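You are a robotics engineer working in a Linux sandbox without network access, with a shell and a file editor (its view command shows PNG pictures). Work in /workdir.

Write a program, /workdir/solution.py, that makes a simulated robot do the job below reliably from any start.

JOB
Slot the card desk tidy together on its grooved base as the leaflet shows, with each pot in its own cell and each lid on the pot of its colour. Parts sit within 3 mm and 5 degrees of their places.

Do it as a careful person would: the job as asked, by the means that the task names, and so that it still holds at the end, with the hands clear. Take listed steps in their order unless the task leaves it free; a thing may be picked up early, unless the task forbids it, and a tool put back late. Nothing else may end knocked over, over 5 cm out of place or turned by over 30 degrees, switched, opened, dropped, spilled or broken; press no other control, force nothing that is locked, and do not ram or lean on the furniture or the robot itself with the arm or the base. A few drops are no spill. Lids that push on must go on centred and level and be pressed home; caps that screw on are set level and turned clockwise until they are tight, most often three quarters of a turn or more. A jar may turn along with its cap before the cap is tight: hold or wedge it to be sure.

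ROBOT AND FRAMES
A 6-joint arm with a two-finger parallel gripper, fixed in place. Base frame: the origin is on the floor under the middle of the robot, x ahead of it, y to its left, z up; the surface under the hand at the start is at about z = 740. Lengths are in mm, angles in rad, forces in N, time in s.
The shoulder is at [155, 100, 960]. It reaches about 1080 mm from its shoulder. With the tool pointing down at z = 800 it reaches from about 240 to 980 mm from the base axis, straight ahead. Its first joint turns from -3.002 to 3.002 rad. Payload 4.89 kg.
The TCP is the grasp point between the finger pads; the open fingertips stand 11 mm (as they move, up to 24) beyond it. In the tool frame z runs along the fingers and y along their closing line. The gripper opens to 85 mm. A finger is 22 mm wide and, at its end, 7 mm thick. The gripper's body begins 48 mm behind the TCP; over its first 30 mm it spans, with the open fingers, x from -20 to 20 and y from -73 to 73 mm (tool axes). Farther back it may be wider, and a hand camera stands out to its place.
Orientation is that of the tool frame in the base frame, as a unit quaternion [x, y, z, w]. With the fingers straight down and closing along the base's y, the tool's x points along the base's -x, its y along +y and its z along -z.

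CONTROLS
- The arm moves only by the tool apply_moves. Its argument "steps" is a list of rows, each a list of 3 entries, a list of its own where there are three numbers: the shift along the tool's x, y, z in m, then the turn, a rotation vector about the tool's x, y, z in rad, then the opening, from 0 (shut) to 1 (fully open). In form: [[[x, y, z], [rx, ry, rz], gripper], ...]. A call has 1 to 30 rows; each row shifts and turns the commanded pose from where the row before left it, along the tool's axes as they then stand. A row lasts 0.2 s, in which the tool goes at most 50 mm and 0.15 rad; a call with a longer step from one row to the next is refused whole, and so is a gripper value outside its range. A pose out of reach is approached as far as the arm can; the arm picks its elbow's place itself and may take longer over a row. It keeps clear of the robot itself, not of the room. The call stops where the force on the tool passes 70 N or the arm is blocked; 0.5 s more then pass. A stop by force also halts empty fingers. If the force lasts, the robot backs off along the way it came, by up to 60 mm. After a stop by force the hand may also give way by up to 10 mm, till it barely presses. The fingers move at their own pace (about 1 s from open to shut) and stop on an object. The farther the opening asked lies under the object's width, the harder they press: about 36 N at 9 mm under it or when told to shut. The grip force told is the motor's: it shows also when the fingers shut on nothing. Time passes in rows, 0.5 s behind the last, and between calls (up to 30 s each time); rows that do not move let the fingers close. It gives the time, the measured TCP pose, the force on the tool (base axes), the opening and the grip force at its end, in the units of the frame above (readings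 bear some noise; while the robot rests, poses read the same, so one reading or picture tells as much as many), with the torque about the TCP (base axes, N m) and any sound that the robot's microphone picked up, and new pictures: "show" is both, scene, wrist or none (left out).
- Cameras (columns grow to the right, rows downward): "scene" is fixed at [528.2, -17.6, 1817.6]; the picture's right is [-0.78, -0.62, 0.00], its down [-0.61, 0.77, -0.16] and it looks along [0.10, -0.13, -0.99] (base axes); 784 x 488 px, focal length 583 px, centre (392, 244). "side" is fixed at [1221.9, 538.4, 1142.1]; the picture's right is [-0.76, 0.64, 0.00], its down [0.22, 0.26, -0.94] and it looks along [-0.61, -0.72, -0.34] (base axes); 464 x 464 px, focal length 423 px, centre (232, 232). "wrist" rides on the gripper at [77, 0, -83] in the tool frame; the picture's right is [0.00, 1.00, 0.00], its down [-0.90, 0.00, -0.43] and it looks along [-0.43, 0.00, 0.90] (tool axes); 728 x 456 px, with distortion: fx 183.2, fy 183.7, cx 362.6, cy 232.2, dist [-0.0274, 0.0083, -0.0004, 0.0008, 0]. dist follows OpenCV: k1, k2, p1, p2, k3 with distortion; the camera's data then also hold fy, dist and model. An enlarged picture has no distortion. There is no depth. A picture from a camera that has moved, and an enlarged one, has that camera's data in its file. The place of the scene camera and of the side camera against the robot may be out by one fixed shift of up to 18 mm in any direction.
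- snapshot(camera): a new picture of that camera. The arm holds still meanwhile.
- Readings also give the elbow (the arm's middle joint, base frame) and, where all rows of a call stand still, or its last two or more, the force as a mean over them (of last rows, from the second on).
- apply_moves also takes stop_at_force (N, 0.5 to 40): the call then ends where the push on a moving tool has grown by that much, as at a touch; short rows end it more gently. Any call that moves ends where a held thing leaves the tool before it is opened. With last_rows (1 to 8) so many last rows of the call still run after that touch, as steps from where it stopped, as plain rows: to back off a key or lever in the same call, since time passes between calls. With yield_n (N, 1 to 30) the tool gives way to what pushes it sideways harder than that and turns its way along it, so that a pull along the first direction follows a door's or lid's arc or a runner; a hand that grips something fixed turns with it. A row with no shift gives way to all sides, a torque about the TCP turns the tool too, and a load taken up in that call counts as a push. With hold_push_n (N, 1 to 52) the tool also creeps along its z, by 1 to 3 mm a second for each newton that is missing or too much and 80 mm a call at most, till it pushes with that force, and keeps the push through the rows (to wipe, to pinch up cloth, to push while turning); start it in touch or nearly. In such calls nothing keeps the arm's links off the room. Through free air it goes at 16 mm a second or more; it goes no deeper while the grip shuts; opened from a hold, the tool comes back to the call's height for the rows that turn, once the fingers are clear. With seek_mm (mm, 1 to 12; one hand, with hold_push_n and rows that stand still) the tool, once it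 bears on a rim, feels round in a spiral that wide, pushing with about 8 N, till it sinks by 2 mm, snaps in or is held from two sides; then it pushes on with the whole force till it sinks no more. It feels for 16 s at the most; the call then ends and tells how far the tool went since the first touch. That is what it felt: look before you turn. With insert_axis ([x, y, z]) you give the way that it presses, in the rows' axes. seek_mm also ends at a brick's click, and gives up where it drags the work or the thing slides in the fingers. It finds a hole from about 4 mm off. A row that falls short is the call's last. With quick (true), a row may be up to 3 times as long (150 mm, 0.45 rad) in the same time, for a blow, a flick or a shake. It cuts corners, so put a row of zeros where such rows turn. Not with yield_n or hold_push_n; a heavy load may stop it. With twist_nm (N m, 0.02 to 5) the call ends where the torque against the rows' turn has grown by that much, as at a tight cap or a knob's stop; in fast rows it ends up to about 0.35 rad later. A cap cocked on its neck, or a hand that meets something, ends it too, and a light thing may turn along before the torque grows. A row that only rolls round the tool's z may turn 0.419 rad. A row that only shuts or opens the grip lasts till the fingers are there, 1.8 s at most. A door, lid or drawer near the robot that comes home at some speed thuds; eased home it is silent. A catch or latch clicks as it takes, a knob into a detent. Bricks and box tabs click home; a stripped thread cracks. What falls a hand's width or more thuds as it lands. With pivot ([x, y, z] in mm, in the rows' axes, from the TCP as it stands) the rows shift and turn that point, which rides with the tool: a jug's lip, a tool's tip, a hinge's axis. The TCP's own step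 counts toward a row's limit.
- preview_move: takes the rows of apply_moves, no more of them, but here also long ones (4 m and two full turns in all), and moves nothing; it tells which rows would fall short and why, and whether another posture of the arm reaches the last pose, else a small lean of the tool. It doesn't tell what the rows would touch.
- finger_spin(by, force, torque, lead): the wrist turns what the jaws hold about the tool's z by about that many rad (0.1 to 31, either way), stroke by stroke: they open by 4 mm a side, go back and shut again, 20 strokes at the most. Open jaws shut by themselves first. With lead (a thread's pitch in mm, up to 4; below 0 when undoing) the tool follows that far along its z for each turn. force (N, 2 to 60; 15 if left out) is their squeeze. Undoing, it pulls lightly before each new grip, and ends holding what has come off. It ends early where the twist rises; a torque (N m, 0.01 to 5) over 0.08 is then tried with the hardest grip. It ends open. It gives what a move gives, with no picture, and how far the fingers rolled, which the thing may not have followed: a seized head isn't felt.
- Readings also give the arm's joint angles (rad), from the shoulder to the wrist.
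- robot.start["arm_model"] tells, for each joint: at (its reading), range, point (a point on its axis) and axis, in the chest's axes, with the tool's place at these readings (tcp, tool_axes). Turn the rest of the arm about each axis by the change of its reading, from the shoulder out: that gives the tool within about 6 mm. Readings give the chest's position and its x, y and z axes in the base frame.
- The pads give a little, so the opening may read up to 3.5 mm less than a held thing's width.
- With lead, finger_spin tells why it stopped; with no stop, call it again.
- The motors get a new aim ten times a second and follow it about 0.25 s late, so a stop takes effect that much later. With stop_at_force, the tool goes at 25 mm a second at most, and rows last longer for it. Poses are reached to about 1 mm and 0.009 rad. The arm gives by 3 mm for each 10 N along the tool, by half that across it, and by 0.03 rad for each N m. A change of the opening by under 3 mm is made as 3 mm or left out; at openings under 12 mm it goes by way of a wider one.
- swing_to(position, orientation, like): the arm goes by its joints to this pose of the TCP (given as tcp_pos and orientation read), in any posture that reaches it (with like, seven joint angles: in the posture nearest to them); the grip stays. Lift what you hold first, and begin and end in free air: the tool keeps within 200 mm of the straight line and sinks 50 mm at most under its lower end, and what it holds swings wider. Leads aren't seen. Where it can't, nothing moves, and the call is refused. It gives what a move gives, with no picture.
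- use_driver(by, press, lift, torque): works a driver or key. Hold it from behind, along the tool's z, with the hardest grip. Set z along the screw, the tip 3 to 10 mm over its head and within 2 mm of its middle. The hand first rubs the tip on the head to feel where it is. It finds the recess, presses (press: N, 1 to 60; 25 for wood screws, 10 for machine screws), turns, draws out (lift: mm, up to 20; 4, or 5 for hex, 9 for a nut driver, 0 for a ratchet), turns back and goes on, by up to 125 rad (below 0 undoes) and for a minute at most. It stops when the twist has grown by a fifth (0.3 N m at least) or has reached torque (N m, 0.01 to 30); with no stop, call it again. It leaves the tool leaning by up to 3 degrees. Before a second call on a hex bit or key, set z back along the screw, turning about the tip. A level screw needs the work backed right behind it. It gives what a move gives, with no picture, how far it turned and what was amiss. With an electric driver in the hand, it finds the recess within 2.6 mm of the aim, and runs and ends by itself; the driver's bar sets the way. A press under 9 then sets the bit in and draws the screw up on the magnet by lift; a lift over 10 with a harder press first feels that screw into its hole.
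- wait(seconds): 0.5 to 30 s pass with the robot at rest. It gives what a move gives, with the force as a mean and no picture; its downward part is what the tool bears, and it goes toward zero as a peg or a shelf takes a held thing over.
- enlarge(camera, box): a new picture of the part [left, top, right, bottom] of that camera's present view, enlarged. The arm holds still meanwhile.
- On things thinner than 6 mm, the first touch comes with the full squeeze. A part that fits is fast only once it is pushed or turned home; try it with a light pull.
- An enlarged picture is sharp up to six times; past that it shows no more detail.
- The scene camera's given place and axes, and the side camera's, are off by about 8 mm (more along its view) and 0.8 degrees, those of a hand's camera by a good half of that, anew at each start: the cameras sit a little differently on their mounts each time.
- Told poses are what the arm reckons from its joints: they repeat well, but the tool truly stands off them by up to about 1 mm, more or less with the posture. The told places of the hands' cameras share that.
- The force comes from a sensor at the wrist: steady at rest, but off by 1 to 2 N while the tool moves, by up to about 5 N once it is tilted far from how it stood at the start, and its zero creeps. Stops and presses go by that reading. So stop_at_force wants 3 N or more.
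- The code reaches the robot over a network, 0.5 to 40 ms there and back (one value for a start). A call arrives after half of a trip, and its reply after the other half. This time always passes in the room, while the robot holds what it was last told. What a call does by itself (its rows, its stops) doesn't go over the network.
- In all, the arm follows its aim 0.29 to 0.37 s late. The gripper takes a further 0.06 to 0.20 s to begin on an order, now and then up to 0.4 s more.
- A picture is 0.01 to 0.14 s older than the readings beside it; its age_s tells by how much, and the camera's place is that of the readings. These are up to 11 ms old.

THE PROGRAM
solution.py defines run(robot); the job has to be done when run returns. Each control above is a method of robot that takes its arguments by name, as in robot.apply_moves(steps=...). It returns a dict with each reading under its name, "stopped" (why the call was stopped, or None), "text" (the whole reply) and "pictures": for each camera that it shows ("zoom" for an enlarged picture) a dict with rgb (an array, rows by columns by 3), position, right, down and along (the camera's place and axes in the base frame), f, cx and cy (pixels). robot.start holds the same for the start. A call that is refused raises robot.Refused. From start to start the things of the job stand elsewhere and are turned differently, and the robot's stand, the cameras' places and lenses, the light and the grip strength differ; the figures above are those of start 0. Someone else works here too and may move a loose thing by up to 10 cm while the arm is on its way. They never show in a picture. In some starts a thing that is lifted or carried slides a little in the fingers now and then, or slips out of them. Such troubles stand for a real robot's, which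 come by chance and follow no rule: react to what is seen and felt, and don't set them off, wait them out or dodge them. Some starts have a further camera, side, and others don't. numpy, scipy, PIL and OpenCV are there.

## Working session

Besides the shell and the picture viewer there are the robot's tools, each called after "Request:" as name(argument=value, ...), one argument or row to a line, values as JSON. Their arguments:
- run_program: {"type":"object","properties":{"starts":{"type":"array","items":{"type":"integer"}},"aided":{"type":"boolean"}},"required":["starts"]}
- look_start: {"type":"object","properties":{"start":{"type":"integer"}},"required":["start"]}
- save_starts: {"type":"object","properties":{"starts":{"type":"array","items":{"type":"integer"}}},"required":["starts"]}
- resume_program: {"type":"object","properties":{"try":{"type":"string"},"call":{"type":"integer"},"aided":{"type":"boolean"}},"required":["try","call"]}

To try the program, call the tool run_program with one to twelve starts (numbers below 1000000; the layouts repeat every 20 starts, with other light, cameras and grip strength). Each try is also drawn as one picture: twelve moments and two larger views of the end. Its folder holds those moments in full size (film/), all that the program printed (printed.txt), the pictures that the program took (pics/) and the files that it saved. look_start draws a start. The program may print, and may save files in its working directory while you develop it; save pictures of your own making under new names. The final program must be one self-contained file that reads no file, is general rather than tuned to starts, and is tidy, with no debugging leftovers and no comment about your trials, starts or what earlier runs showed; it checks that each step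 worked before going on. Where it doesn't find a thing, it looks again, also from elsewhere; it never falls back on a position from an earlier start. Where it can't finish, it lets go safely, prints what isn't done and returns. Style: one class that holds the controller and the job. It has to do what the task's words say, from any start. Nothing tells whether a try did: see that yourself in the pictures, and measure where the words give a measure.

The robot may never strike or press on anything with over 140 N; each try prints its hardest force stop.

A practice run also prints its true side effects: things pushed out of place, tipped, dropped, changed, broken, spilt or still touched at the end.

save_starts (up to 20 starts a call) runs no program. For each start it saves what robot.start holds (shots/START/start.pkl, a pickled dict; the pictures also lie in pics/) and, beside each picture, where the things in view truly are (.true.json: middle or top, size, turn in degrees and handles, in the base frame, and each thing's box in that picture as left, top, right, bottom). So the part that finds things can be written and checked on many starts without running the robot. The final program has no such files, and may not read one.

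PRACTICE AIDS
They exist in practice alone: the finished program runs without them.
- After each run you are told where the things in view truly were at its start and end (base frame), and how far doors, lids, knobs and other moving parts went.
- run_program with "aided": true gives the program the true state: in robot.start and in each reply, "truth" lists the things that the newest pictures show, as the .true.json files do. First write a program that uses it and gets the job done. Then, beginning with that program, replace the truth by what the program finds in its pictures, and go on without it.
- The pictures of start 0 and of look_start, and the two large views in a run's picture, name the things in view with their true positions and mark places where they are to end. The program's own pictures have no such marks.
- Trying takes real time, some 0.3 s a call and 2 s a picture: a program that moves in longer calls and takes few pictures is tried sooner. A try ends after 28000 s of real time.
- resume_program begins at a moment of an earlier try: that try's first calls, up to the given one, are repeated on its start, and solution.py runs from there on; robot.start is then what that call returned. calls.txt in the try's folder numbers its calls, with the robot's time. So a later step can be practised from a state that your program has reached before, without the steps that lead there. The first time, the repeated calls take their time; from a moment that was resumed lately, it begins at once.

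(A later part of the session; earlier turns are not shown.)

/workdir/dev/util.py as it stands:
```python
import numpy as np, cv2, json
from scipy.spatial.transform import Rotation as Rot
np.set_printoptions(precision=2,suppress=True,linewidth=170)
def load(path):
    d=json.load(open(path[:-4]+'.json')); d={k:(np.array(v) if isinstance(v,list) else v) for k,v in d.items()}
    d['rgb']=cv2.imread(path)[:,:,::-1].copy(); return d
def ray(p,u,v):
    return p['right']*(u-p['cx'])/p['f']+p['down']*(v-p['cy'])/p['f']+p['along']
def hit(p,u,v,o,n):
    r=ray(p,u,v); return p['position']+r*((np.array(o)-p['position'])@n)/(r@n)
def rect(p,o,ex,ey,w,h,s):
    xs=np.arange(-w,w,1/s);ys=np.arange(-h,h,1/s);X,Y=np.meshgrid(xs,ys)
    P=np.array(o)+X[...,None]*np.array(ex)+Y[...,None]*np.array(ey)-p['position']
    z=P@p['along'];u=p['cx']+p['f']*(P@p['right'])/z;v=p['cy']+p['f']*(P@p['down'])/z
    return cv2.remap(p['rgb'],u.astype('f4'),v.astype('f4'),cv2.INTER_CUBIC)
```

```bash
cd /workdir; cat dev/src/a_geometry.py dev/src/b_arm.py; cat dev/sh.sh; cat dev/src/debug.py dev/debug.py 2>/dev/null; ls dev
```

```text
"""Slots the card desk tidy together on its grooved base, in the order of its leaflet.

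Lengths are in mm and angles in rad. A pose is a 4x4 matrix; a box is (pose of its middle, half sizes).
"""
from contextlib import suppress
from itertools import permutations, product
from types import SimpleNamespace as Record

import cv2
import numpy as np
from scipy.spatial.transform import Rotation

TABLE_Z, BOARD_Z, BASE_Z = 740.0, 749.0, 758.0
CARD = 3.0
PITCH = 50.0
GROOVE_LENGTH, GROOVE_WIDTH, GROOVE_DEPTH = 178.0, 4.0, 10.0
RACK_PITCH, RAIL_HEIGHT, RAIL_REACH = 34.0, 12.0, 58.0
LANES = [(lane - 3) * RACK_PITCH for lane in range(7)]
POT = 45.0
PLUG, LID_Z = 6.0, 810.0
LEVELS = [TABLE_Z, BASE_Z - GROOVE_DEPTH, BOARD_Z, BASE_Z, BOARD_Z + RAIL_HEIGHT, LID_Z]
FULL_GAP = 85.0
UP = np.array([0.0, 0.0, 1.0])

# Hue from, hue to (degrees), least and most saturation.
COLOURS = {"red": (-20, 8.5, 0.42, 1), "orange": (9, 29, 0.52, 1), "yellow": (35, 60, 0.47, 1),
           "green": (85, 160, 0.25, 1), "teal": (163, 199, 0.33, 1), "blue": (216, 245, 0.33, 1),
           "grey": (0, 360, 0, 0.16)}
PAINTS = [colour for colour in COLOURS if colour != "grey"]
BASE_TINT = np.array([1.0, 0.787, 0.6])


# ---------------------------------------------------------------- geometry

def replaced(record, **changes):
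    return Record(**{**vars(record), **changes})


def column(records, name):
    return np.array([getattr(record, name) for record in records])


def pose(position=(0, 0, 0), turn=(0, 0, 0)):
    """A pose from a position and a rotation vector or matrix."""
    T = np.eye(4)
    turn = np.asarray(turn, float)
    T[:3, :3] = turn if turn.ndim == 2 else cv2.Rodrigues(turn)[0]
    T[:3, 3] = position
    return T


def flat(x, y, z, yaw=0.0):
    return pose((x, y, z), (0, 0, yaw))


def downward(position=(0, 0, 0), yaw=0.0, pitch=0.0):
    """The tool pointing down, its x along yaw, then pitched about its closing line."""
    return flat(*position, yaw) @ pose(turn=(np.pi, 0, 0)) @ pose(turn=(0, pitch, 0))


def inverse(T):
    return pose(-T[:3, :3].T @ T[:3, 3], T[:3, :3].T)


def apply(T, points):
    return np.asarray(points, float) @ T[:3, :3].T + T[:3, 3]


def twist(T):
    """Position and rotation vector of a pose, as six numbers."""
    return np.concatenate([T[:3, 3], Rotation.from_matrix(T[:3, :3]).as_rotvec()])


def nudged(T, step):
    return T @ pose(step[:3], step[3:])


def shifted(T, offset):
    return pose(offset) @ T


def raised(T, height):
    return shifted(T, UP * height)


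def backed(T, distance):
    return T @ pose((0, 0, -distance))


def heading(T):
    return np.arctan2(T[..., 1, 0], T[..., 0, 0])


def wrap(angle):
    return (angle + np.pi) % (2 * np.pi) - np.pi


def length(v):
    return np.linalg.norm(v, axis=-1)


def unit(v):
    return v / np.maximum(length(v), 1e-9)[..., None]


def apart(A, B):
    """The distance and the angle between two poses."""
    change = twist(inverse(A) @ B)
    return length(change[:3]), length(change[3:])


def box(x, y, z):
    """A box from its three spans; a single number stands for a span to both sides."""
    spans = np.sort([(-span, span) if np.isscalar(span) else span for span in (x, y, z)]).astype(float)
    return pose(spans.mean(1)), (spans[:, 1] - spans[:, 0]) / 2


def placed(T, boxes):
    return [(T @ middle, half) for middle, half in boxes]


def corners(boxes):
    signs = np.array(list(product((-1, 1), repeat=3)))
    return np.concatenate([apply(middle, signs * half) for middle, half in boxes])


def hidden(eyes, points, boxes, shrink=0.25):
    """Which points a box hides from the eye, or from their eyes."""
    out = np.zeros(len(points), bool)
    for middle, half in boxes:
        back = inverse(middle)
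        start = apply(back, points)
        way = apply(back, eyes) - start
        way[np.abs(way) < 1e-9] = 1e-9
        low, high = (shrink - half - start) / way, (half - shrink - start) / way
        enter, leave = np.minimum(low, high).max(1), np.maximum(low, high).min(1)
        out |= (enter < leave) & (leave > 0) & (enter < 1)
    return out


def distances(points, boxes):
    """How far each point lies from each box."""
    middles, halves = (np.array(entries) for entries in zip(*boxes))
    local = np.einsum("mji,...mj->...mi", middles[:, :3, :3], points[..., None, :] - middles[:, :3, 3])
    return length(np.maximum(np.abs(local) - halves, 0))


def clearance(frames, boxes, others, enough=25.0):
    """For each of the frames, the least room between the boxes that ride with it and the others."""
    room = np.full(len(frames), enough)
    if not (len(frames) and boxes and others):
        return room
    mine = (frames[:, None] @ np.array([middle for middle, _ in boxes])).reshape(-1, 4, 4)
    sizes = np.tile([half for _, half in boxes], (len(frames), 1))
    i, j = np.nonzero(distances(mine[:, :3, 3], others) - length(sizes)[:, None] < enough)
    theirs, halves = (np.array(entries)[j] for entries in zip(*others))
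    edges = mine[i, :3, :3].transpose(0, 2, 1) @ theirs[:, :3, :3]
    offset = np.einsum("pji,pj->pi", theirs[:, :3, :3], mine[i, :3, 3] - theirs[:, :3, 3])
    crossed = np.cross(np.eye(3)[:, None], edges[:, None]).reshape(-1, 9, 3)
    axes = np.concatenate([np.broadcast_to(np.eye(3), edges.shape), edges, crossed], axis=1)
    gaps = (np.abs(axes @ offset[..., None]) - np.abs(axes) @ halves[..., None]
            - np.abs(axes @ edges.transpose(0, 2, 1)) @ sizes[i, :, None])[..., 0]
    gaps = np.where(length(axes) > 1e-3, gaps / np.maximum(length(axes), 1e-3), -np.inf)
    np.minimum.at(room, i // len(boxes), gaps.max(1))
    return room
from a_geometry import *


# ---------------------------------------------------------------- hand and arm

CAMERA = pose((77, 0, -83), np.array([[0, 1, 0], [-0.9023, 0, -0.431], [-0.431, 0, 0.9023]]).T)
HOUSING = [box(20, 38, (-49, -78)), box(30, 50, (-78, -103)), box(38, 38, (-103, -200)),
           box((-55, -30), 17, (-85, -121))]
CAMERA_BOXES = [box((62, 98), 14, (-84, -118)), box((38, 70), 10, (-102, -136))]
LEAST_BEARING = -1.82  # Turned farther to the right, the forearm meets the robot's own stand.


def fingertip(gap):
    """How far the fingertips stand beyond the TCP."""
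    return np.interp(gap, (0, 21, 58, FULL_GAP), (24, 23.5, 19, 11))


def finger_boxes(gap):
    tip, face, elbow = fingertip(gap), gap / 2, np.interp(gap, (0, 21, FULL_GAP), (62, 66, 75))
    boxes = []
    for side in (-1, 1):
        boxes += [box(11, (side * face, side * (face + 7)), (tip, tip - 38)),
                  box(7.5, (side * face, side * (face + 13.5)), (tip - 6, tip - 42)),
                  box(17.5, (side * face, side * min(face + 32, elbow)), (tip - 39, tip - 52)),
                  box(17.5, (side * 4, side * min(face + 44, elbow)), (tip - 52, -55)),
                  box(19, (side * 4, side * elbow), (-52, -92))]
    return boxes


def hand_boxes(gap):
    return finger_boxes(gap) + HOUSING + CAMERA_BOXES


def measure_arm(start):
    """The arm's link lengths and joint ranges, from the robot's own model of it."""
    model = start["arm_model"]
    points, axes, tcp = np.array(model["point"]), np.array(model["axis"]), np.array(model["tcp"])
    foot, shoulder, _, elbow, wrist, knuckle, _ = points
    across, forward = axes[1], -axes[5]
    centre = knuckle + forward * ((tcp - knuckle) @ forward)
    upper, fore = length(np.cross([elbow - shoulder, wrist - elbow], across))
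    return Record(foot=foot + start["chest position"], upper=upper, fore=fore, aside=(centre - foot) @ across,
                  link=length(centre - knuckle), hand=length(tcp - centre), offset=(knuckle - wrist) @ across,
                  most_roll=model["range"][6][1] - 0.06)


def wrist_axes(arm, positions, pointing):
    """The wrist's centre, the shoulder's axis and the fifth joint's axis for TCPs and tool z axes."""
    centre = positions - arm.hand * pointing
    x, y = (centre - arm.foot)[:, :2].T
    bearing = np.arctan2(y, x) - np.arcsin(np.minimum(arm.aside / np.hypot(x, y), 1))
    across = np.column_stack([-np.sin(bearing), np.cos(bearing), 0 * bearing])
    return centre, across, unit(np.cross(across, pointing))


def posture(arm, tools):
    """For tool poses: whether the arm reaches them, the last joint's angle, and points along the links."""
    pointing, sideways = tools[:, :3, 2], tools[:, :3, 0]
    centre, across, fifth = wrist_axes(arm, tools[:, :3, 3], pointing)
    knuckle = centre + arm.link * fifth
    span = knuckle - arm.aside * across - arm.foot
    far = length(span)
    along = (far ** 2 + arm.upper ** 2 - arm.fore ** 2) / (2 * far)
    rise = np.sqrt(np.maximum(arm.upper ** 2 - along ** 2, 0))
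    elbow = arm.foot + unit(span) * along[:, None] + np.cross(unit(span), across) * rise[:, None]
    wrist = knuckle - arm.offset * across
    roll = np.arctan2((np.cross(fifth, sideways) * pointing).sum(1), (fifth * sideways).sum(1))
    reached = ((far < arm.upper + arm.fore - 12) & (far > 150) & (np.abs(roll) < arm.most_roll)
               & (np.arctan2(-across[:, 0], across[:, 1]) > LEAST_BEARING)
               & (np.abs((across * pointing).sum(1)) < 0.9) & (length((centre - arm.foot)[:, :2]) > arm.aside + 70))
    links = [centre, knuckle] + [wrist + t * (elbow - wrist) for t in np.linspace(0, 1, 5)]
    return Record(reached=reached, roll=roll, links=np.stack(links, axis=1))


def swing(arm, start, goal, fineness=1):
    """Poses from start to goal, round the arm's foot and without passing the last joint's stop."""
    rolls = posture(arm, np.array([start, goal])).roll
    ends = np.array([start[:3, 3], goal[:3, 3]]) - arm.foot
    bearings = np.unwrap(np.arctan2(ends[:, 1], ends[:, 0]))
    t = np.linspace(0, 1, 1001)[:, None]
    blend = np.hstack([1 - t, t])
    radius, bearing, roll = blend @ length(ends[:, :2]), blend @ bearings, (blend @ rolls)[:, None]
    positions = arm.foot + np.column_stack([radius * np.cos(bearing), radius * np.sin(bearing), blend @ ends[:, 2]])
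    pointing = unit(blend @ np.array([start[:3, 2], goal[:3, 2]]))
    fifth = wrist_axes(arm, positions, pointing)[2]
    sideways = np.cos(roll) * fifth + np.sin(roll) * np.cross(pointing, fifth)
    axes = np.stack([sideways, np.cross(pointing, sideways), pointing], axis=-1)
    turned = Rotation.from_matrix(axes[:-1].transpose(0, 2, 1) @ axes[1:]).magnitude()
    rows = np.cumsum(np.maximum(length(np.diff(positions, axis=0)) / 44, turned / 0.13)) * fineness
    chosen = np.searchsorted(rows, np.linspace(0, rows[-1], int(rows[-1]) + 2)[1:]) + 1
    return [pose(positions[k], axes[k]) for k in chosen]


def line(start, goal, stride=25.0):
    """Poses along the straight way from start to goal."""
    distance, angle = apart(start, goal)
    count = max(1, int(np.ceil(max(distance / stride, angle / 0.1) - 1e-6)))
    change = twist(inverse(start) @ goal)
    return [nudged(start, change * (k + 1) / count) for k in range(count)]
clean(){ sed 's/  */ /g; s/{.stop_at_force.: \([0-9.]*\)}/feel\1/; s/stopped in row.*/STOP/; s/\[ /[/g' | cut -c1-150; }
show(){ awk -v a="$2" -v b="$3" 'match($0,/^\[[0-9]+/){n=substr($0,2,RLENGTH-1)+0} n>=a&&n<=b' runs/$1/log.txt | clean | head -${4:-70}; }
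brief(){ show $1 $2 $3 5000 | grep -E "CHOOSE|grip w|hunt|!!|FORGET|JUDGE|PARK|grasp|stopped" | head -${4:-50}; }
import pickle, time, traceback, builtins
LOGFILE = open('log.txt', 'w')
def note(*a, flush=True):
    builtins.print(*a, file=LOGFILE, flush=True)
def print(*a):
    note('!!', *a); builtins.print(f'[{Spy.calls}]', *a)
np.set_printoptions(precision=2, suppress=True, linewidth=200)
DEG = np.array([1, 1, 1, 57.3, 57.3, 57.3])
_fit = fit
LOG, VIEWS = [], {}
def fit(views, model, guess, sigma, others=(), climbs=1):
    r = _fit(views, model, guess, sigma, others, climbs)
    import sys
    caller = sys._getframe(1).f_code.co_name
    if caller == 'refine': caller = sys._getframe(2).f_code.co_name
    if caller == 'right_way_round': caller = 'flip'
    LOG.append(dict(caller=caller, views=[(getattr(v, 'n', -1), v.pose, v.gains, v.screens) for v in views], model=model,
                    guess=guess, sigma=sigma, others=list(others), climbs=climbs, pose=r.pose, support=r.support))
    if caller not in ('recognise', 'hunt'):
        note(f'      fit#{len(LOG) - 1} {caller} pic {[getattr(v, "n", -1) for v in views]} sup {r.support:.2f}/{r.asked}', twist(inverse(guess) @ r.pose) * DEG)
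    return r
_recognise = recognise
def recognise(view, form, colour, outline, others):
    r = _recognise(view, form, colour, outline, others)
    note(f'      recognise pic {view.n} {colour} {form.kind} merit {r.merit:.2f} at', apply(r.pose, form.bounds[0][:3, 3]), f'tilt {np.degrees(np.arccos(r.pose[2, 2])):.0f}')
    return r

_hunt = hunt
def hunt(views, form, colour, *a):
    r = _hunt(views, form, colour, *a)
    if r.merit:
        k = max(i for i, e in enumerate(LOG) if e['pose'] is r.pose)
        note(f'      hunt#{k} pics {[v.n for v in views]} {colour} {form.kind} merit {r.merit:.2f} sup {r.support:.2f}/{r.asked} at', apply(r.pose, form.bounds[0][:3, 3]), 'up', r.pose[2, :3])
    else: note(f'      hunt pics {[v.n for v in views]} nothing')
    return r

class Spy:
    clock = calls = 0
    def __init__(s, robot):
        s.robot, s.start, s.Refused, s.n, s.last = robot, robot.start, robot.Refused, 0, robot.start
    def __getattr__(s, name):
        def call(**k):
            s.n += 1; Spy.calls = s.n
            s.last = getattr(s.robot, name)(**k)
            s.clock = s.last.get('clock', s.clock)
            return s.last
        return call

class Debug(DeskTidy):
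    goal = None
    def say(s, *a):
        note(f'[{s.robot.n} t{s.robot.clock:.0f} c{time.process_time():.0f}]', *a, flush=True)
    def move(s, poses, gap=None, **guard):
        try:
            return super().move(poses, gap, **guard)
        finally:
            r = s.robot.last
            if s.goal is not None and s.held:
                s.say('   ', {k: v for k, v in guard.items() if k != 'insert_axis'} or '', 'in goal', twist(inverse(s.goal) @ s.tool @ s.held.pose) * DEG,
                      'F', r['force'], 'gap', r['finger_gap'], (r['stopped'] or '')[:40])
            elif r['stopped']:
                s.say('    stopped', r['stopped'][:200], s.tool[:3, 3], 'F', r['force'], 'gap', r['finger_gap'])
    def look(s, middle, span, camera='wrist'):
        v = super().look(middle, span, camera); v.n = s.robot.n; VIEWS[v.n] = (v.pose, v.gains, v.screens)
        return v
    def tip_in(s, goal, butt):
        s.goal = goal
        try: super().tip_in(goal, butt)
        finally: s.goal = None
    def push_in(s, goal):
        s.goal = goal
        try: super().push_in(goal)
        finally: s.goal = None
    def choose_grip(s, part):
        s.say('CHOOSE', part.name, 'at', centre(part), 'up', part.pose[2, :3], 'yaw', round(np.degrees(heading(part.pose))))
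        g = super().choose_grip(part)
        s.say('  grip w', g.width, g.pose[:3, 3], 'z', g.pose[:3, 2], 'x', g.pose[:3, 0], 'tilt', round(np.degrees(np.arccos(-(part.pose @ g.pose)[2, 2]))))
        return g
    def grasp(s, tool, grip):
        try: super().grasp(tool, grip)
        finally: s.say('  grasp', twist(inverse(tool) @ s.tool) * DEG, 'gap', s.gap, s.robot.last['grip_force'], 'F', s.robot.last['force'])
    def check_hold(s, view):
        before = s.held.pose
        super().check_hold(view)
        s.say('  hold change (tool axes)', twist(s.held.pose @ inverse(before)) * DEG)
    def forget(s, part):
        super().forget(part)
        s.say('  FORGET', part.name, part.spot, s.robot.last['stopped'] or '', s.robot.last.get('sound', ''))
    def park(s):
        s.say('PARK')
        super().park()
    def calibrate(s):
        super().calibrate()
        s.say('mount', twist(s.mounts['wrist']) * DEG, 'base', twist(s.base) * DEG, 'gains', s.gains)
    def judge(s, part):
        r = super().judge(part)
        if part.error < 25:
            m = part.form.bounds[0]
            e = min((twist(inverse(s.base @ part.place @ m) @ part.pose @ t @ m) for t in part.form.turns), key=lambda e: length(e[3:]))
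            s.say('JUDGE', part.name, part.seated, e * DEG, 'base', twist(s.base)[[0, 1, 5]] * DEG[[0, 1, 5]])
        return r

JOB = Debug
def run(robot):
    t0 = time.time()
    job = JOB(Spy(robot))
    try:
        job.run()
    except Exception:
        traceback.print_exc(file=__import__('sys').stdout)
    job.say('END real', round(time.time() - t0), 'base', twist(job.base) * DEG if job.base is not None else None)
    plain = lambda x: {k: plain(v) for k, v in vars(x).items()} if isinstance(x, Record) else x
    pickle.dump(dict(log=[{k: plain(v) for k, v in e.items()} for e in LOG], views=VIEWS, mounts=job.mounts, gains=job.gains, base=job.base, rack=job.rack, leaflet=job.leaflet), open('log.pkl', 'wb'))
build.py
coarse.py
coarse0.pkl
coarse20.pkl
debug.py
ed.py
exp1.py
exp2.py
exp3.py
lib0.py
mont.py
probe.py
resume.py
sh.sh
show.py
src
src_v1
src_v2
src_v2b
src_v3
t_blob.py
t_cal.py
t_coarse.py
t_coarse2.py
t_col.py
t_dry.py
t_fit.py
t_flip.py
t_hold.py
t_hunt.py
t_leaf.py
t_lid.py
t_mouth.py
t_plan.py
t_rack.py
t_rack2.py
t_rails.py
t_rest.py
t_scene.py
t_track.py
util.py
vision.py
```

```bash
cd /workdir; . dev/sh.sh; ls runs/022_start18 runs/022_start18/film; show 022_start18 80 165 140
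```

```text
runs/022_start18:
calls.txt
film
film.png
log.pkl
log.txt
pics
printed.txt
solution.py

runs/022_start18/film:
00_0s.png
01_81s.png
02_150s.png
03_300s.png
04_565s.png
05_795s.png
06_1096s.png
07_1354s.png
08_1859s.png
09_2545s.png
10_2822s.png
11_3164s.png
[82 t150 c30] JUDGE back long wall True [0.19 -0.22 0.03 -0.56 -0. -0.14] base [714.11 -42.27 -134.4 ]
[82 t150 c30] CHOOSE middle long wall at [946.38 83.22 775. ] up [0. 0. 1.] yaw -143
[82 t150 c33] grip w 3.0 [50. 0. 40.93] z [0. -0. -1.] x [1. 0. 0.] tilt 0
 fit#67 measure pic [86] sup 0.84/119 [-0.21 -0.75 0.04 -1.42 -0. 0.03]
 fit#68 measure pic [86] sup 0.91/155 [-0.21 -0.01 0.39 -0.42 0.1 0.18]
[89 t169 c34] grasp [-0.13 0.05 0.66 0. -0.11 0.06] gap 2.8 22.9 F [0.2, -0.3, 0.0]
 fit#69 check_hold pic [94] sup 0.68/94 [-0. -0.73 -0. 0.06 0. -0.07]
[94 t178 c34] hold change (tool axes) [-0. -0.73 -0. 0.06 0. -0.07]
 fit#70 socket pic [94] sup 0.94/223 [0.16 -0.32 0.05 0.01 -0.02 -0.04]
[95 t179 c34] in goal [-4.67 -0.02 44.03 0.18 5.83 0.08] F [0.4, -0.5, -0.4] gap 2.8 
[96 t181 c34] feel6 in goal [-4.46 -0.23 22.33 0.18 5.83 0.08] F [0.0, 0.2, 0.0] gap 2.8 
[97 t183 c34] feel4.0 in goal [-4.5 -0.07 11.98 0.03 5.77 -0.13] F [0.4, -0.6, 0.0] gap 2.8 STOP
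[98 t184 c34] in goal [-4.52 -0.14 15.32 -0.03 5.92 -0.02] F [0.1, -0.1, -0.2] gap 2.8 
[99 t186 c34] feel3 in goal [-0.4 -0.49 15.27 0.03 5.77 -0.02] F [0.8, -0.2, 0.1] gap 2.8 STOP
[100 t187 c34] in goal [-1.07 -0.41 8.39 -0.1 0.72 0.15] F [-1.8, -2.1, 3.0] gap 3.2 
[101 t189 c34] feel6 in goal [-0.71 -0.21 0.8 -0.14 0.62 0.04] F [-2.4, -3.6, 4.7] gap 3.2 
 fit#71 track pic [105] sup 0.97/464 [0.44 -1.3 0.01 -0. 0. -0.12]
 fit#72 track pic [105] sup 0.98/328 [-0.2 -0.07 -0. 0. 0. -0.01]
 fit#73 measure pic [105] sup 0.98/166 [-0.73 0.84 0.08 0.61 0.03 -0.03]
 fit#74 measure pic [105] sup 0.96/166 [-0.32 0.99 0.56 0.8 -0.09 -0.03]
[105 t194 c34] JUDGE middle long wall True [-0.56 0.24 0.08 0.61 0.03 -0.07] base [712.97 -41.48 -134.53]
[105 t194 c34] CHOOSE front long wall at [966.61 55.89 775. ] up [0. 0. 1.] yaw -143
[105 t194 c38] grip w 3.0 [50. 0. 40.93] z [0. -0. -1.] x [1. 0. 0.] tilt 0
 fit#75 measure pic [109] sup 0.91/113 [-0.16 0.03 0.03 -0.11 0.01 -0.01]
 fit#76 measure pic [109] sup 0.76/122 [1.85 -1.05 0.84 -1.3 -1.13 -0.03]
[113 t210 c38] grasp [-0.08 0.62 0.05 0.37 -0.03 -0.12] gap 2.8 22.5 F [0.2, 0.0, -0.2]
 fit#77 check_hold pic [118] sup 0.86/86 [-0.03 -0.51 -0.02 -0.13 0. -0.16]
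[118 t219 c38] hold change (tool axes) [-0.03 -0.51 -0.02 -0.13 0. -0.16]
 fit#78 socket pic [118] sup 0.88/136 [0.03 0.38 -0.54 -0.04 0.03 -0.03]
[119 t220 c38] in goal [-4.84 0.06 44.19 -0.17 5.94 0.3 ] F [0.2, -0.1, -0.3] gap 2.8 
[120 t222 c38] feel6 in goal [-4.28 0.11 23. -0.22 5.84 -0.17] F [0.3, -0.1, -0.4] gap 2.8 
[121 t224 c38] feel4.0 in goal [-4.55 0.26 9. -0.22 5.84 -0.17] F [0.5, 0.1, 0.6] gap 2.8 STOP
[122 t225 c38] in goal [-4.55 0.26 12.2 -0.22 5.84 -0.17] F [0.1, 0.3, -0.4] gap 2.8 
[123 t227 c38] feel3 in goal [1.42 0.1 12.46 -0.07 5.9 -0.17] F [0.7, -0.6, -0.3] gap 2.8 STOP
[124 t229 c38] in goal [0.57 -0.09 4.12 0.09 0.36 -0.11] F [-0.4, -0.7, 0.0] gap 2.8 
[125 t230 c38] feel6 in goal [0.51 -0.21 0.63 0.05 0.25 -0.01] F [0.2, -0.1, 0.8] gap 2.8 STOP
 fit#79 track pic [129] sup 0.79/497 [0.73 0.18 0.03 -0. -0. 0.02]
 fit#80 track pic [129] sup 0.92/219 [-0.04 -0.44 -0. 0. 0. 0.17]
 fit#81 measure pic [129] sup 0.93/173 [-0.64 1.04 0.08 1.02 0.04 -0.23]
 fit#82 measure pic [129] sup 0.97/166 [-0.44 1.11 0.97 1.16 0.02 -0.23]
[129 t235 c38] JUDGE front long wall True [-0.59 0.96 0.08 1.02 0.04 -0.26] base [712.3 -41.8 -134.34]
[129 t235 c38] CHOOSE short wall 1 at [845.25 219.87 770. ] up [0. 0. 1.] yaw -143
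[129 t235 c40] grip w 3.0 [25. 0. 40.93] z [0. -0. -1.] x [1. 0. 0.] tilt 0
 fit#83 measure pic [133] sup 0.86/150 [-0.66 -0.54 0.02 -1.2 0. -0.07]
 fit#84 measure pic [133] sup 0.85/148 [-0.27 -0.58 2.58 -1.15 0.31 -0.07]
[136 t248 c40] grasp [-0.31 -0.66 -0.28 -0.28 0.12 -0.4 ] gap 2.8 23.7 F [0.5, -0.6, 0.7]
 fit#85 check_hold pic [141] sup 0.49/68 [-0. -0.23 -0. 0.12 -0. 0.18]
[141 t257 c40] hold change (tool axes) [-0. -0.23 -0. 0.12 -0. 0.18]
 fit#86 socket pic [141] sup 0.92/396 [1.03 -0.02 0.38 0.09 -0.03 -0.26]
[142 t258 c40] in goal [-0.38 -0. 67. 0.22 -0.02 -0. ] F [-0.3, 0.0, -0.7] gap 2.8 
[143 t260 c40] feel6 in goal [-0.69 0.12 46.29 0.05 0.41 -0. ] F [-0.1, 0.4, -0.3] gap 2.8 
[144 t261 c40] in goal [0.58 -0.17 46.09 0.05 0.41 -0. ] F [0.2, 0.3, -0.3] gap 2.8 
[145 t262 c40] in goal [0.52 0.57 46.24 0.09 0.3 -0. ] F [-0.2, -0.1, -0.4] gap 2.8 
[146 t263 c40] in goal [-0.55 -0.06 45.94 0.09 0.3 -0. ] F [-0.1, 0.2, -0.6] gap 2.8 
[147 t267 c40] feel12.0 in goal [-0.71 0.03 13.14 0.09 0.3 -0. ] F [0.3, -0.3, 0.7] gap 2.8 STOP
[148 t269 c40] in goal [-0.98 -0.44 47.99 0.05 0.41 -0. ] F [0.0, -0.2, -0.7] gap 2.8 
[149 t270 c40] in goal [0.67 1.53 47.38 -0.16 -0.3 -0. ] F [0.0, -0.3, -0.8] gap 2.8 
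[150 t271 c40] feel6 in goal [-0.21 2.83 46.92 -0.01 0.26 -0. ] F [0.0, -0.3, -0.5] gap 2.8 
[151 t272 c40] in goal [0.74 1.93 46.85 -0.08 0.11 -0. ] F [-0.2, 0.2, -0.1] gap 2.8 
[152 t273 c40] in goal [-0.47 1.17 46.85 -0.08 0.11 -0. ] F [0.3, -0.2, -0.4] gap 2.8 
[153 t274 c40] in goal [0.03 2.5 46.55 -0.08 0.11 -0. ] F [-0.1, -0.1, -0.4] gap 2.8 
[154 t278 c41] feel12.0 in goal [-0.21 1.29 13. -0.12 0.21 -0. ] F [-1.2, -1.1, 0.4] gap 2.8 STOP
[155 t280 c41] in goal [0.32 2.79 48.05 -0.08 0.11 -0. ] F [0.2, -0.5, -0.6] gap 2.8 
[156 t281 c41] in goal [0.14 -2.44 47.66 -0.08 0.11 -0. ] F [0.1, 0.1, -0.5] gap 2.8 
[157 t282 c41] feel6 in goal [-0.15 -1.96 45.9 0.2 -0.27 -0. ] F [-0.5, 0.0, -0.7] gap 2.8 
[158 t284 c41] feel12.0 in goal [-0.3 -1.54 33.43 0.33 0.03 -0. ] F [0.0, -0.4, 0.6] gap 2.8 STOP
[159 t286 c41] in goal [-0.51 -1.68 48.07 0.28 0.13 -0. ] F [0.1, -0.1, -0.8] gap 2.8 
[160 t287 c41] in goal [-0.22 0.52 47.55 -0.1 -0.15 -0. ] F [-0.2, -0.1, -0.9] gap 2.8 
[161 t288 c41] feel6 in goal [0.48 -0.34 46.15 -0.1 -0.15 -0. ] F [-0.3, 0.1, -1.0] gap 2.8 
[162 t289 c41] in goal [0.34 -0.34 46.05 -0.1 -0.15 -0. ] F [-0.3, -0.2, -0.6] gap 2.8 
[163 t293 c41] feel12.0 in goal [-0.24 0.46 12.95 -0.1 -0.15 -0. ] F [-0.2, 0.0, -0.3] gap 2.8 STOP
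[164 t295 c41] in goal [-0.51 0.23 47.45 -0.1 -0.15 -0. ] F [0.0, -0.1, -1.0] gap 2.8 
[165 t296 c41] in goal [3.56 0.05 47.76 0.01 -0.1 -0.11] F [-0.2, 0.7, -0.7] gap 2.8 
```

```bash
cd /workdir/dev; cat show.py | head -50; python3 show.py 22_18 2 0.9 73 81 86 p141
```

```text
"""show.py RUN cols scale item...   item = fit number, or pN for the picture of call N"""
import sys,glob,pickle;sys.path[:0]=['/workdir/dev/src','/workdir/dev']
from e_job import *
from util import load
DEG=np.array([1,1,1,57.3,57.3,57.3])
class Run:
    def __init__(s,n):
        n,_,k=str(n).partition('_');s.dir=glob.glob(f'/workdir/runs/{int(n):03d}_start{k or "*"}')[0]
        try: s.d=pickle.load(open(s.dir+'/log.pkl','rb'));s.log=s.d['log']
        except FileNotFoundError: s.d=None
        calls=[int(l.split()[0]) for l in open(s.dir+'/calls.txt') if 'enlarge' in l]
        files=sorted(glob.glob(s.dir+'/pics/*zoom.png'),key=lambda f:int(f.split('/')[-1].split('_')[0]))
        s.files=dict(zip(calls[::-1],files[::-1]))
    def view(s,n):
        v=make_view(load(s.files[n]));v.n=n
        if s.d and 'views' in s.d and n in s.d['views']: v.pose,v.gains,v.screens=s.d['views'][n]
        elif s.d:
            cam='scene' if v.told[2,3]>1400 else 'wrist';v.pose=v.told@s.d['mounts'][cam];v.gains=s.d['gains'][cam]
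        return v
    def entry(s,k):
        e=Record(**s.log[k]);e.model=Record(**e.model);vs=[]
        for n,T,g,sc in e.views:
            v=s.view(n);v.pose,v.gains,v.screens=T,g,sc;vs.append(v)
        e.views=vs;return e
def image(v): return np.clip(255*(v.image/255)**0.75,0,255).astype('u1').copy()
def draw(im,v,model,T,others=(),col=(0,255,0)):
    ch=visible_edges(v,model,T,others,5000)
    for p in project(v,apply(T,model.points[ch])): cv2.circle(im,(int(p[0]*16),int(p[1]*16)),16,col,-1,cv2.LINE_AA,4)
    return im
def sheet(ims,cols,sc,out='/workdir/pics/a.png'):
    H=max(i.shape[0] for i,_ in ims);W=max(i.shape[1] for i,_ in ims);o=[]
    for i,t in ims:
        p=np.zeros((H,W,3),'u1');p[:i.shape[0],:i.shape[1]]=i
        p=cv2.resize(p,None,fx=sc,fy=sc,interpolation=cv2.INTER_AREA if sc<1 else cv2.INTER_CUBIC);cv2.putText(p,t,(3,14),0,0.45,(255,255,0),1);o.append(p)
    while len(o)%cols:o.append(o[0]*0)
    cv2.imwrite(out,np.vstack([np.hstack(o[k:k+cols]) for k in range(0,len(o),cols)])[:,:,::-1])
def zoom(R,k,sc=4,half=(85,75)):
    e=R.entry(k);v=e.views[-1];P=project(v,apply(e.pose,e.model.points[visible_edges(v,e.model,e.pose,e.others,5000)]))
    c=((P.min(0)+P.max(0))/2).astype(int);x0,y0=np.maximum(c-half,0)
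    im=cv2.resize(image(v)[y0:y0+2*half[1],x0:x0+2*half[0]],None,fx=sc,fy=sc,interpolation=cv2.INTER_CUBIC)
    for p in (P-(x0,y0)+0.5)*sc-0.5: cv2.circle(im,(int(p[0]*16),int(p[1]*16)),20,(0,255,255),-1,cv2.LINE_AA,4)
    return im,f'#{k} {e.support:.2f}'
if __name__=='__main__':
    R=Run(sys.argv[1]);ims=[]
    for a in sys.argv[4:]:
        if a[0]=='p': ims.append((image(R.view(int(a[1:]))),a))
        else:
            e=R.entry(int(a));v=e.views[-1];ims.append((draw(image(v),v,e.model,e.pose,e.others),f'#{a} {e.caller} p{v.n} {e.support:.2f}'))
    sheet(ims,int(sys.argv[2]),float(sys.argv[3]))
```

View /workdir/pics/a.png

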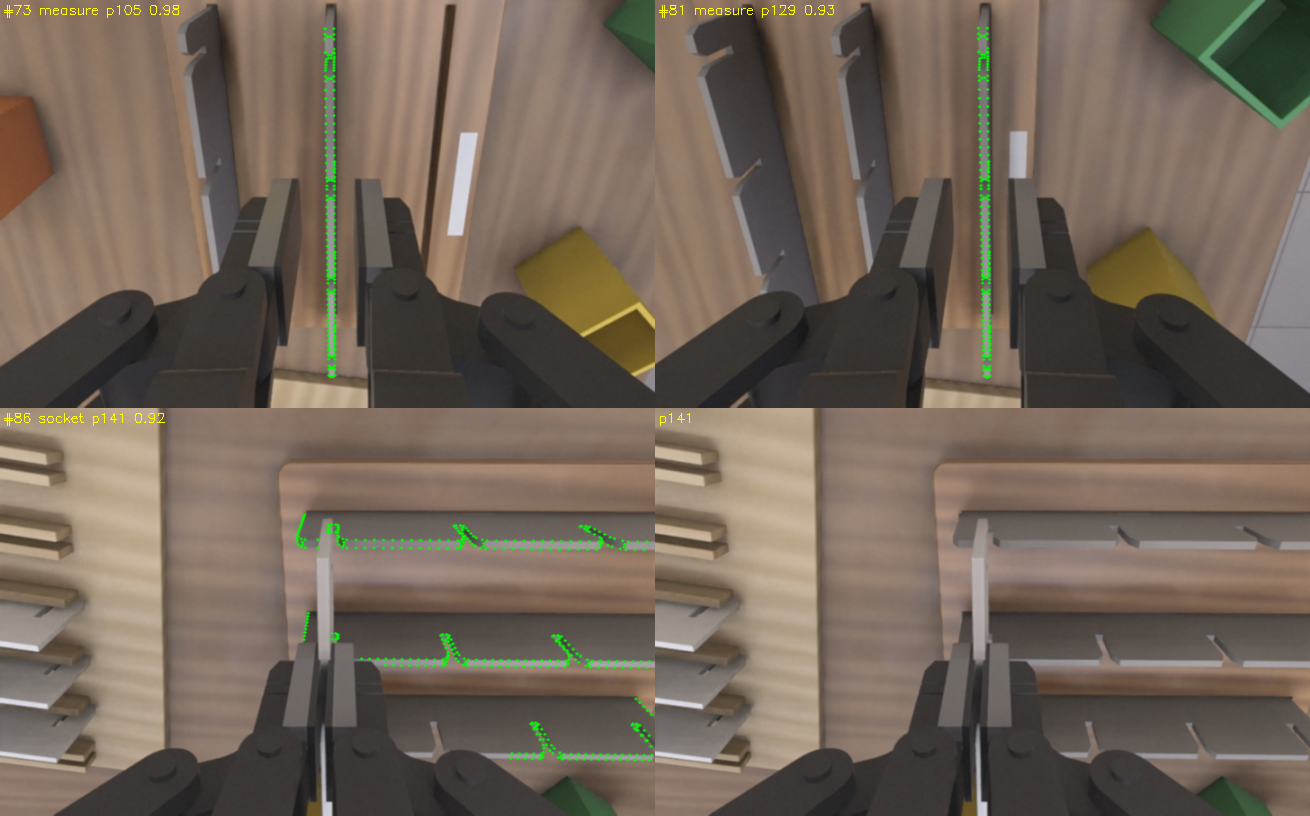

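```bash
cd /workdir; . dev/sh.sh; show 022_start18 166 330 500 | grep -E "feel12|!!|PARK|JUDGE|fit|CHOOSE|stopped" | head -70; for d in runs/021_* runs/022_*; do echo -n "$d: "; grep "12.0} *in goal" $d/log.txt | sed 's/.*in goal *\[ *//' | awk '{printf "%.0f ", $3}' | cut -c1-170; echo; done
```

```text
[167 t299 c41] feel12.0 in goal [3.7 0.59 33.76 0.01 -0.1 -0.11] F [-0.1, -0.1, 0.7] gap 2.8 STOP
[172 t308 c41] feel12.0 in goal [-2.11 0.38 12.77 0.01 -0.1 -0.26] F [1.0, 0.1, 1.0] gap 2.8 STOP
[178 t316 c41] feel12.0 in goal [3.22 1.99 32.28 0.39 0.18 -0.11] F [0.3, 0.1, -0.7] gap 2.8 STOP
[183 t323 c41] feel12.0 in goal [-0.95 -2.28 31.76 -0.01 -0.36 0.36] F [2.6, -0.5, 0.9] gap 2.8 STOP
[189 t330 c41] feel12.0 in goal [2.93 -1.75 40.42 -0.01 0.26 -0.11] F [-0.1, -0.1, 0.3] gap 2.8 STOP
[195 t338 c41] feel12.0 in goal [-1.71 2.75 41.07 0.1 -0.32 -0.11] F [-0.1, -0.7, 0.7] gap 2.8 STOP
[199 t343 c41] feel12.0 in goal [0.61 4.32 41.55 -0.08 0.11 0.36] F [0.2, 0.3, 0.1] gap 2.8 STOP
[205 t350 c41] feel12.0 in goal [1.59 -4.23 41.35 0.16 -0.17 -0.11] F [-0.1, -0.2, 0.9] gap 2.8 STOP
[209 t356 c41] feel12.0 in goal [6.9 0.15 34.53 0.14 -0.42 0.11] F [0.5, 0.6, 1.2] gap 3.2 STOP
[213 t362 c41] feel12.0 in goal [-5.59 0.79 34.53 0.33 0.03 0.1 ] F [0.1, 0.3, -0.4] gap 2.8 STOP
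!! short wall 1: it does not go in
 fit#87 check_hold pic [215] sup 0.64/82 [-0. 0.7 0. 0.13 -0. 0.04]
 fit#88 track pic [218] sup 0.66/424 [-0.21 0.16 -0. 0. 0. -0.18]
 fit#89 track pic [218] sup 0.43/453 [4.13 -0.01 0.01 0. 0. -0.2 ]
 fit#90 track pic [218] sup 0.77/293 [-0.41 0.37 -0. -0. -0. -0.13]
 fit#91 check_hold pic [221] sup 0.62/65 [-0. -0.17 -0. 0.17 -0. 0.05]
 fit#92 socket pic [221] sup 0.71/398 [-0.39 -0.21 -0.1 -0.05 0.01 0.13]
[226 t381 c42] feel12.0 in goal [0.3 0.4 13.98 0.04 -0.06 0.04] F [0.7, -0.4, 0.7] gap 2.8 STOP
[230 t389 c42] feel12.0 in goal [0.38 1.46 13.68 0.04 -0.06 0.04] F [0.3, -0.3, 0.5] gap 2.8 STOP
[234 t395 c42] feel12.0 in goal [1.51 -2.23 33.59 -0.15 -0.51 0.04] F [-0.4, -0.3, 1.7] gap 2.8 STOP
[239 t403 c42] feel12.0 in goal [-0.04 0.16 14.33 0.02 0.3 0.08] F [-0.4, 0.2, 0.4] gap 2.8 STOP
[243 t409 c42] feel12.0 in goal [3.41 0.04 33.93 0.08 -0.17 0.04] F [1.0, 0.8, 1.4] gap 2.8 STOP
[247 t415 c42] feel12.0 in goal [-1.84 0.86 33.31 0.32 -0.44 -0.53] F [0.2, -0.5, 1.3] gap 2.8 STOP
[251 t421 c42] feel12.0 in goal [2.37 1.53 29.35 -0.15 0.11 -0.17] F [-2.7, -0.4, 0.0] gap 3.2 STOP
[255 t427 c42] feel12.0 in goal [-1.56 -2.27 32.42 -0.21 -0.66 -0.06] F [0.2, -0.1, 1.5] gap 2.8 STOP
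[259 t432 c42] feel12.0 in goal [2.88 -1.27 43.31 0.32 -0.44 0.19] F [-0.5, 0.3, 0.3] gap 2.8 STOP
[263 t437 c42] feel12.0 in goal [-2.26 2.14 38.68 0.11 -0.53 -0.43] F [0.4, -0.2, -0.7] gap 2.8 STOP
[267 t442 c42] feel12.0 in goal [-0.56 3.98 45.7 0.15 -0.02 0.08] F [0.0, -0.2, -0.4] gap 2.8 STOP
[271 t448 c42] feel12.0 in goal [1.12 -3.64 40.96 0. -0.57 -0.06] F [-0.2, -0.8, 1.7] gap 2.8 STOP
[275 t453 c42] feel12.0 in goal [7.39 0.42 42.83 0.43 -0.4 0.3 ] F [-0.5, 0.7, 0.5] gap 2.8 STOP
[281 t461 c42] feel12.0 in goal [-6.51 -0.54 42.27 -0.05 0.15 0.19] F [0.3, 1.4, 0.8] gap 3.2 STOP
!! short wall 1: it does not go in
 fit#93 check_hold pic [283] sup 0.60/77 [0. 0.19 0. 0.09 -0. 0.03]
 fit#94 track pic [286] sup 0.66/410 [1.48 -6.21 0. -0. -0. 3.97]
 fit#95 track pic [286] sup 0.65/411 [1.02 -0.3 0. -0. -0. -0.02]
 fit#96 track pic [286] sup 0.85/372 [0.06 -0.19 -0. 0. 0. -0.05]
[286 t467 c43] PARK
 fit#97 check_hold pic [289] sup 0.57/65 [0. 1.16 0. -0.08 0. 0.03]
 fit#98 track pic [289] sup 0.69/359 [-0.43 -0.13 0.04 -0. 0. 0.12]
 fit#99 track pic [289] sup 0.75/498 [-0.02 -0.01 0.01 0. 0. 0.03]
runs/021_start10: 0 0 -0 0 

runs/021_start21: 8 9 -1 -2 -0 -0 -0 

runs/021_start37: 0 -1 -0 0 

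runs/021_start7: 0 -0 -0 -0 

runs/021_start8: -1 0 -0 -0 

runs/021_start9: -0 -0 -0 -0 

runs/022_start11: -0 0 -0 -0 

runs/022_start12: 0 1 -1 0 

runs/022_start13: -0 0 0 0 

runs/022_start14: -0 0 0 0 

runs/022_start15: -0 0 0 0 

runs/022_start18: 13 13 33 13 34 13 32 32 40 41 42 41 35 35 14 14 34 14 34 33 29 32 43 39 46 41 43 42 29 29 13 12 8 8 2 2 4 4 4 3 3 2 2 2 2 2 2 2 3 2 2 3 3 3 3 3 

runs/022_start19: -0 0 16 16 36 16 37 16 47 25 47 25 46 47 46 46 45 45 45 45 24 45 24 45 24 24 24 24 45 44 44 31 44 31 30 8 8 8 8 31 31 31 31 31 10 10 10 10 31 10 10 9 10 51 51 52 52 30 30

runs/022_start20: 0 0 -0 -0 

runs/022_start36: 0 -0 -0 0 

runs/022_start57: -0 -0 0 -1 
```

```bash
cd /workdir; . dev/sh.sh; grep -E "^\[(147|154|158) " runs/022_start18/log.txt | cut -c1-260; grep -E "^ *(147|154|158) " runs/022_start18/calls.txt | cut -c1-300; echo; show 022_start19 150 215 500 | grep -E "feel12|!!|PARK|JUDGE|socket|CHOOSE|stopped|hold ch" | head -40; echo; show 021_start21 130 185 500 | grep -E "feel12|!!|PARK|JUDGE|socket|CHOOSE|stopped|hold ch" | head -30
```

```text
[147 t267 c40]     {'stop_at_force': 12.0} in goal [-0.71  0.03 13.14  0.09  0.3  -0.  ] F [0.3, -0.3, 0.7] gap 2.8 stopped in row 18: the force on the tool
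[154 t278 c41]     {'stop_at_force': 12.0} in goal [-0.21  1.29 13.   -0.12  0.21 -0.  ] F [-1.2, -1.1, 0.4] gap 2.8 stopped in row 17: the force on the tool
[158 t284 c41]     {'stop_at_force': 12.0} in goal [-0.3  -1.54 33.43  0.33  0.03 -0.  ] F [0.0, -0.4, 0.6] gap 2.8 stopped in row 10: the force on the tool
147 267.3 s apply_moves
154 278.2 s apply_moves
158 284.5 s apply_moves

[153 t250 c29] hold change (tool axes) [0. 0.28 0. -0.07 -0. -0.08]
 fit#77 socket pic [153] sup 0.89/477 [0.11 0.43 -0.2 -0.04 -0.14 0.01]
[157 t259 c29] feel12.0 in goal [0.71 0.22 0.09 0.08 -0.08 -0.04] F [0.4, -0.4, 0.1] gap 2.7 STOP
[161 t263 c29] JUDGE short wall 2 True [-0.12 0.17 0.07 0.57 -0.01 -0.18] base [710.06 -162.17 -134.45]
[161 t263 c29] CHOOSE short wall 3 at [874.07 14.47 770. ] up [0. 0. 1.] yaw -134
[172 t285 c31] hold change (tool axes) [0. 0.11 0. 0.02 0. 0.05]
 fit#85 socket pic [172] sup 0.86/427 [-0.4 0.11 -0.17 -0.02 -0.14 -0.02]
[175 t292 c32] feel12.0 in goal [-0.75 -0.14 15.82 0.34 0.51 0.11] F [0.3, -0.1, 1.5] gap 2.7 STOP
[181 t302 c32] feel12.0 in goal [-0.5 1.41 15.56 -0.06 0.59 0.11] F [0.0, -0.6, 1.0] gap 2.7 STOP
[185 t308 c32] feel12.0 in goal [-0.14 -1.72 36.32 0.07 0.27 0.21] F [0.6, 0.0, 1.4] gap 2.7 STOP
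[190 t316 c32] feel12.0 in goal [-0.99 -0.03 15.91 0.32 0.25 -0.15] F [0.8, -0.5, 1.1] gap 2.7 STOP
[195 t323 c32] feel12.0 in goal [2.48 -0.11 36.64 -0.1 0.08 0.26] F [0.2, -0.2, 2.2] gap 2.7 STOP
[199 t329 c32] feel12.0 in goal [-1.59 0.1 15.72 0.14 -0.19 -0.25] F [-2.6, 1.4, 2.1] gap 2.7 STOP
[203 t334 c32] feel12.0 in goal [1.67 2.16 46.51 0.05 0.02 -0.15] F [0.8, -0.1, 1.9] gap 2.7 STOP
[209 t343 c32] feel12.0 in goal [-3.99 -1.87 24.97 -0.51 0.16 0.36] F [0.8, -0.1, 1.3] gap 2.7 STOP
[213 t348 c32] feel12.0 in goal [2.1 -2.08 46.64 0.15 0.06 -0.15] F [0.2, -0.3, 1.5] gap 2.7 STOP

[135 t220 c27] hold change (tool axes) [-0. 0.01 -0. 0.18 -0. -0.1 ]
 fit#84 socket pic [135] sup 0.93/419 [-0.42 0.65 0.54 -0.21 0.08 0.21]
[139 t229 c27] feel12.0 in goal [1.89 -0.16 8.31 0.3 -0.3 -0.08] F [0.1, -3.1, 1.4] gap 3.2 STOP
[141 t232 c27] feel12.0 in goal [-1.41 -0.37 8.78 0.04 0.1 0.09] F [0.2, -0.5, 0.4] gap 3.2 STOP
[143 t235 c27] feel12.0 in goal [1.9 0.11 -0.68 0.3 -0.3 -0.4 ] F [-0.1, 0.0, 0.4] gap 2.7 STOP
[145 t237 c27] feel12.0 in goal [2.2 0.34 -1.65 0.3 -0.46 -0.4 ] F [-0.2, 2.3, 7.5] gap 2.7 
[149 t242 c27] JUDGE short wall 1 True [-0.19 0.23 0.06 -0.28 0.01 -0.5 ] base [478.99 -492.79 175.19]
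[149 t242 c27] CHOOSE short wall 2 at [721.92 -424.69 770. ] up [0. 0. 1.] yaw 180
[160 t264 c30] hold change (tool axes) [-0. 0.16 -0. 0.15 0. 0.01]
 fit#92 socket pic [160] sup 0.87/492 [0.23 0.19 0.45 0.21 0. -0.18]
[167 t276 c30] feel12.0 in goal [0.31 -0.3 -0.25 0.1 0.12 0.05] F [-0.7, 1.3, 9.3] gap 2.7 
[171 t281 c30] JUDGE short wall 2 True [-0.81 -0.17 0.06 -0.19 0.01 -0.38] base [478.9 -493.15 175.2 ]
[171 t281 c30] CHOOSE short wall 3 at [721.78 -458.69 770. ] up [0. 0. 1.] yaw 180
[182 t303 c33] hold change (tool axes) [-0.01 0.07 -0. 0.04 0. 0.09]
 fit#100 socket pic [182] sup 0.90/429 [-0.28 0.04 0.17 0.13 0.04 -0.07]
```

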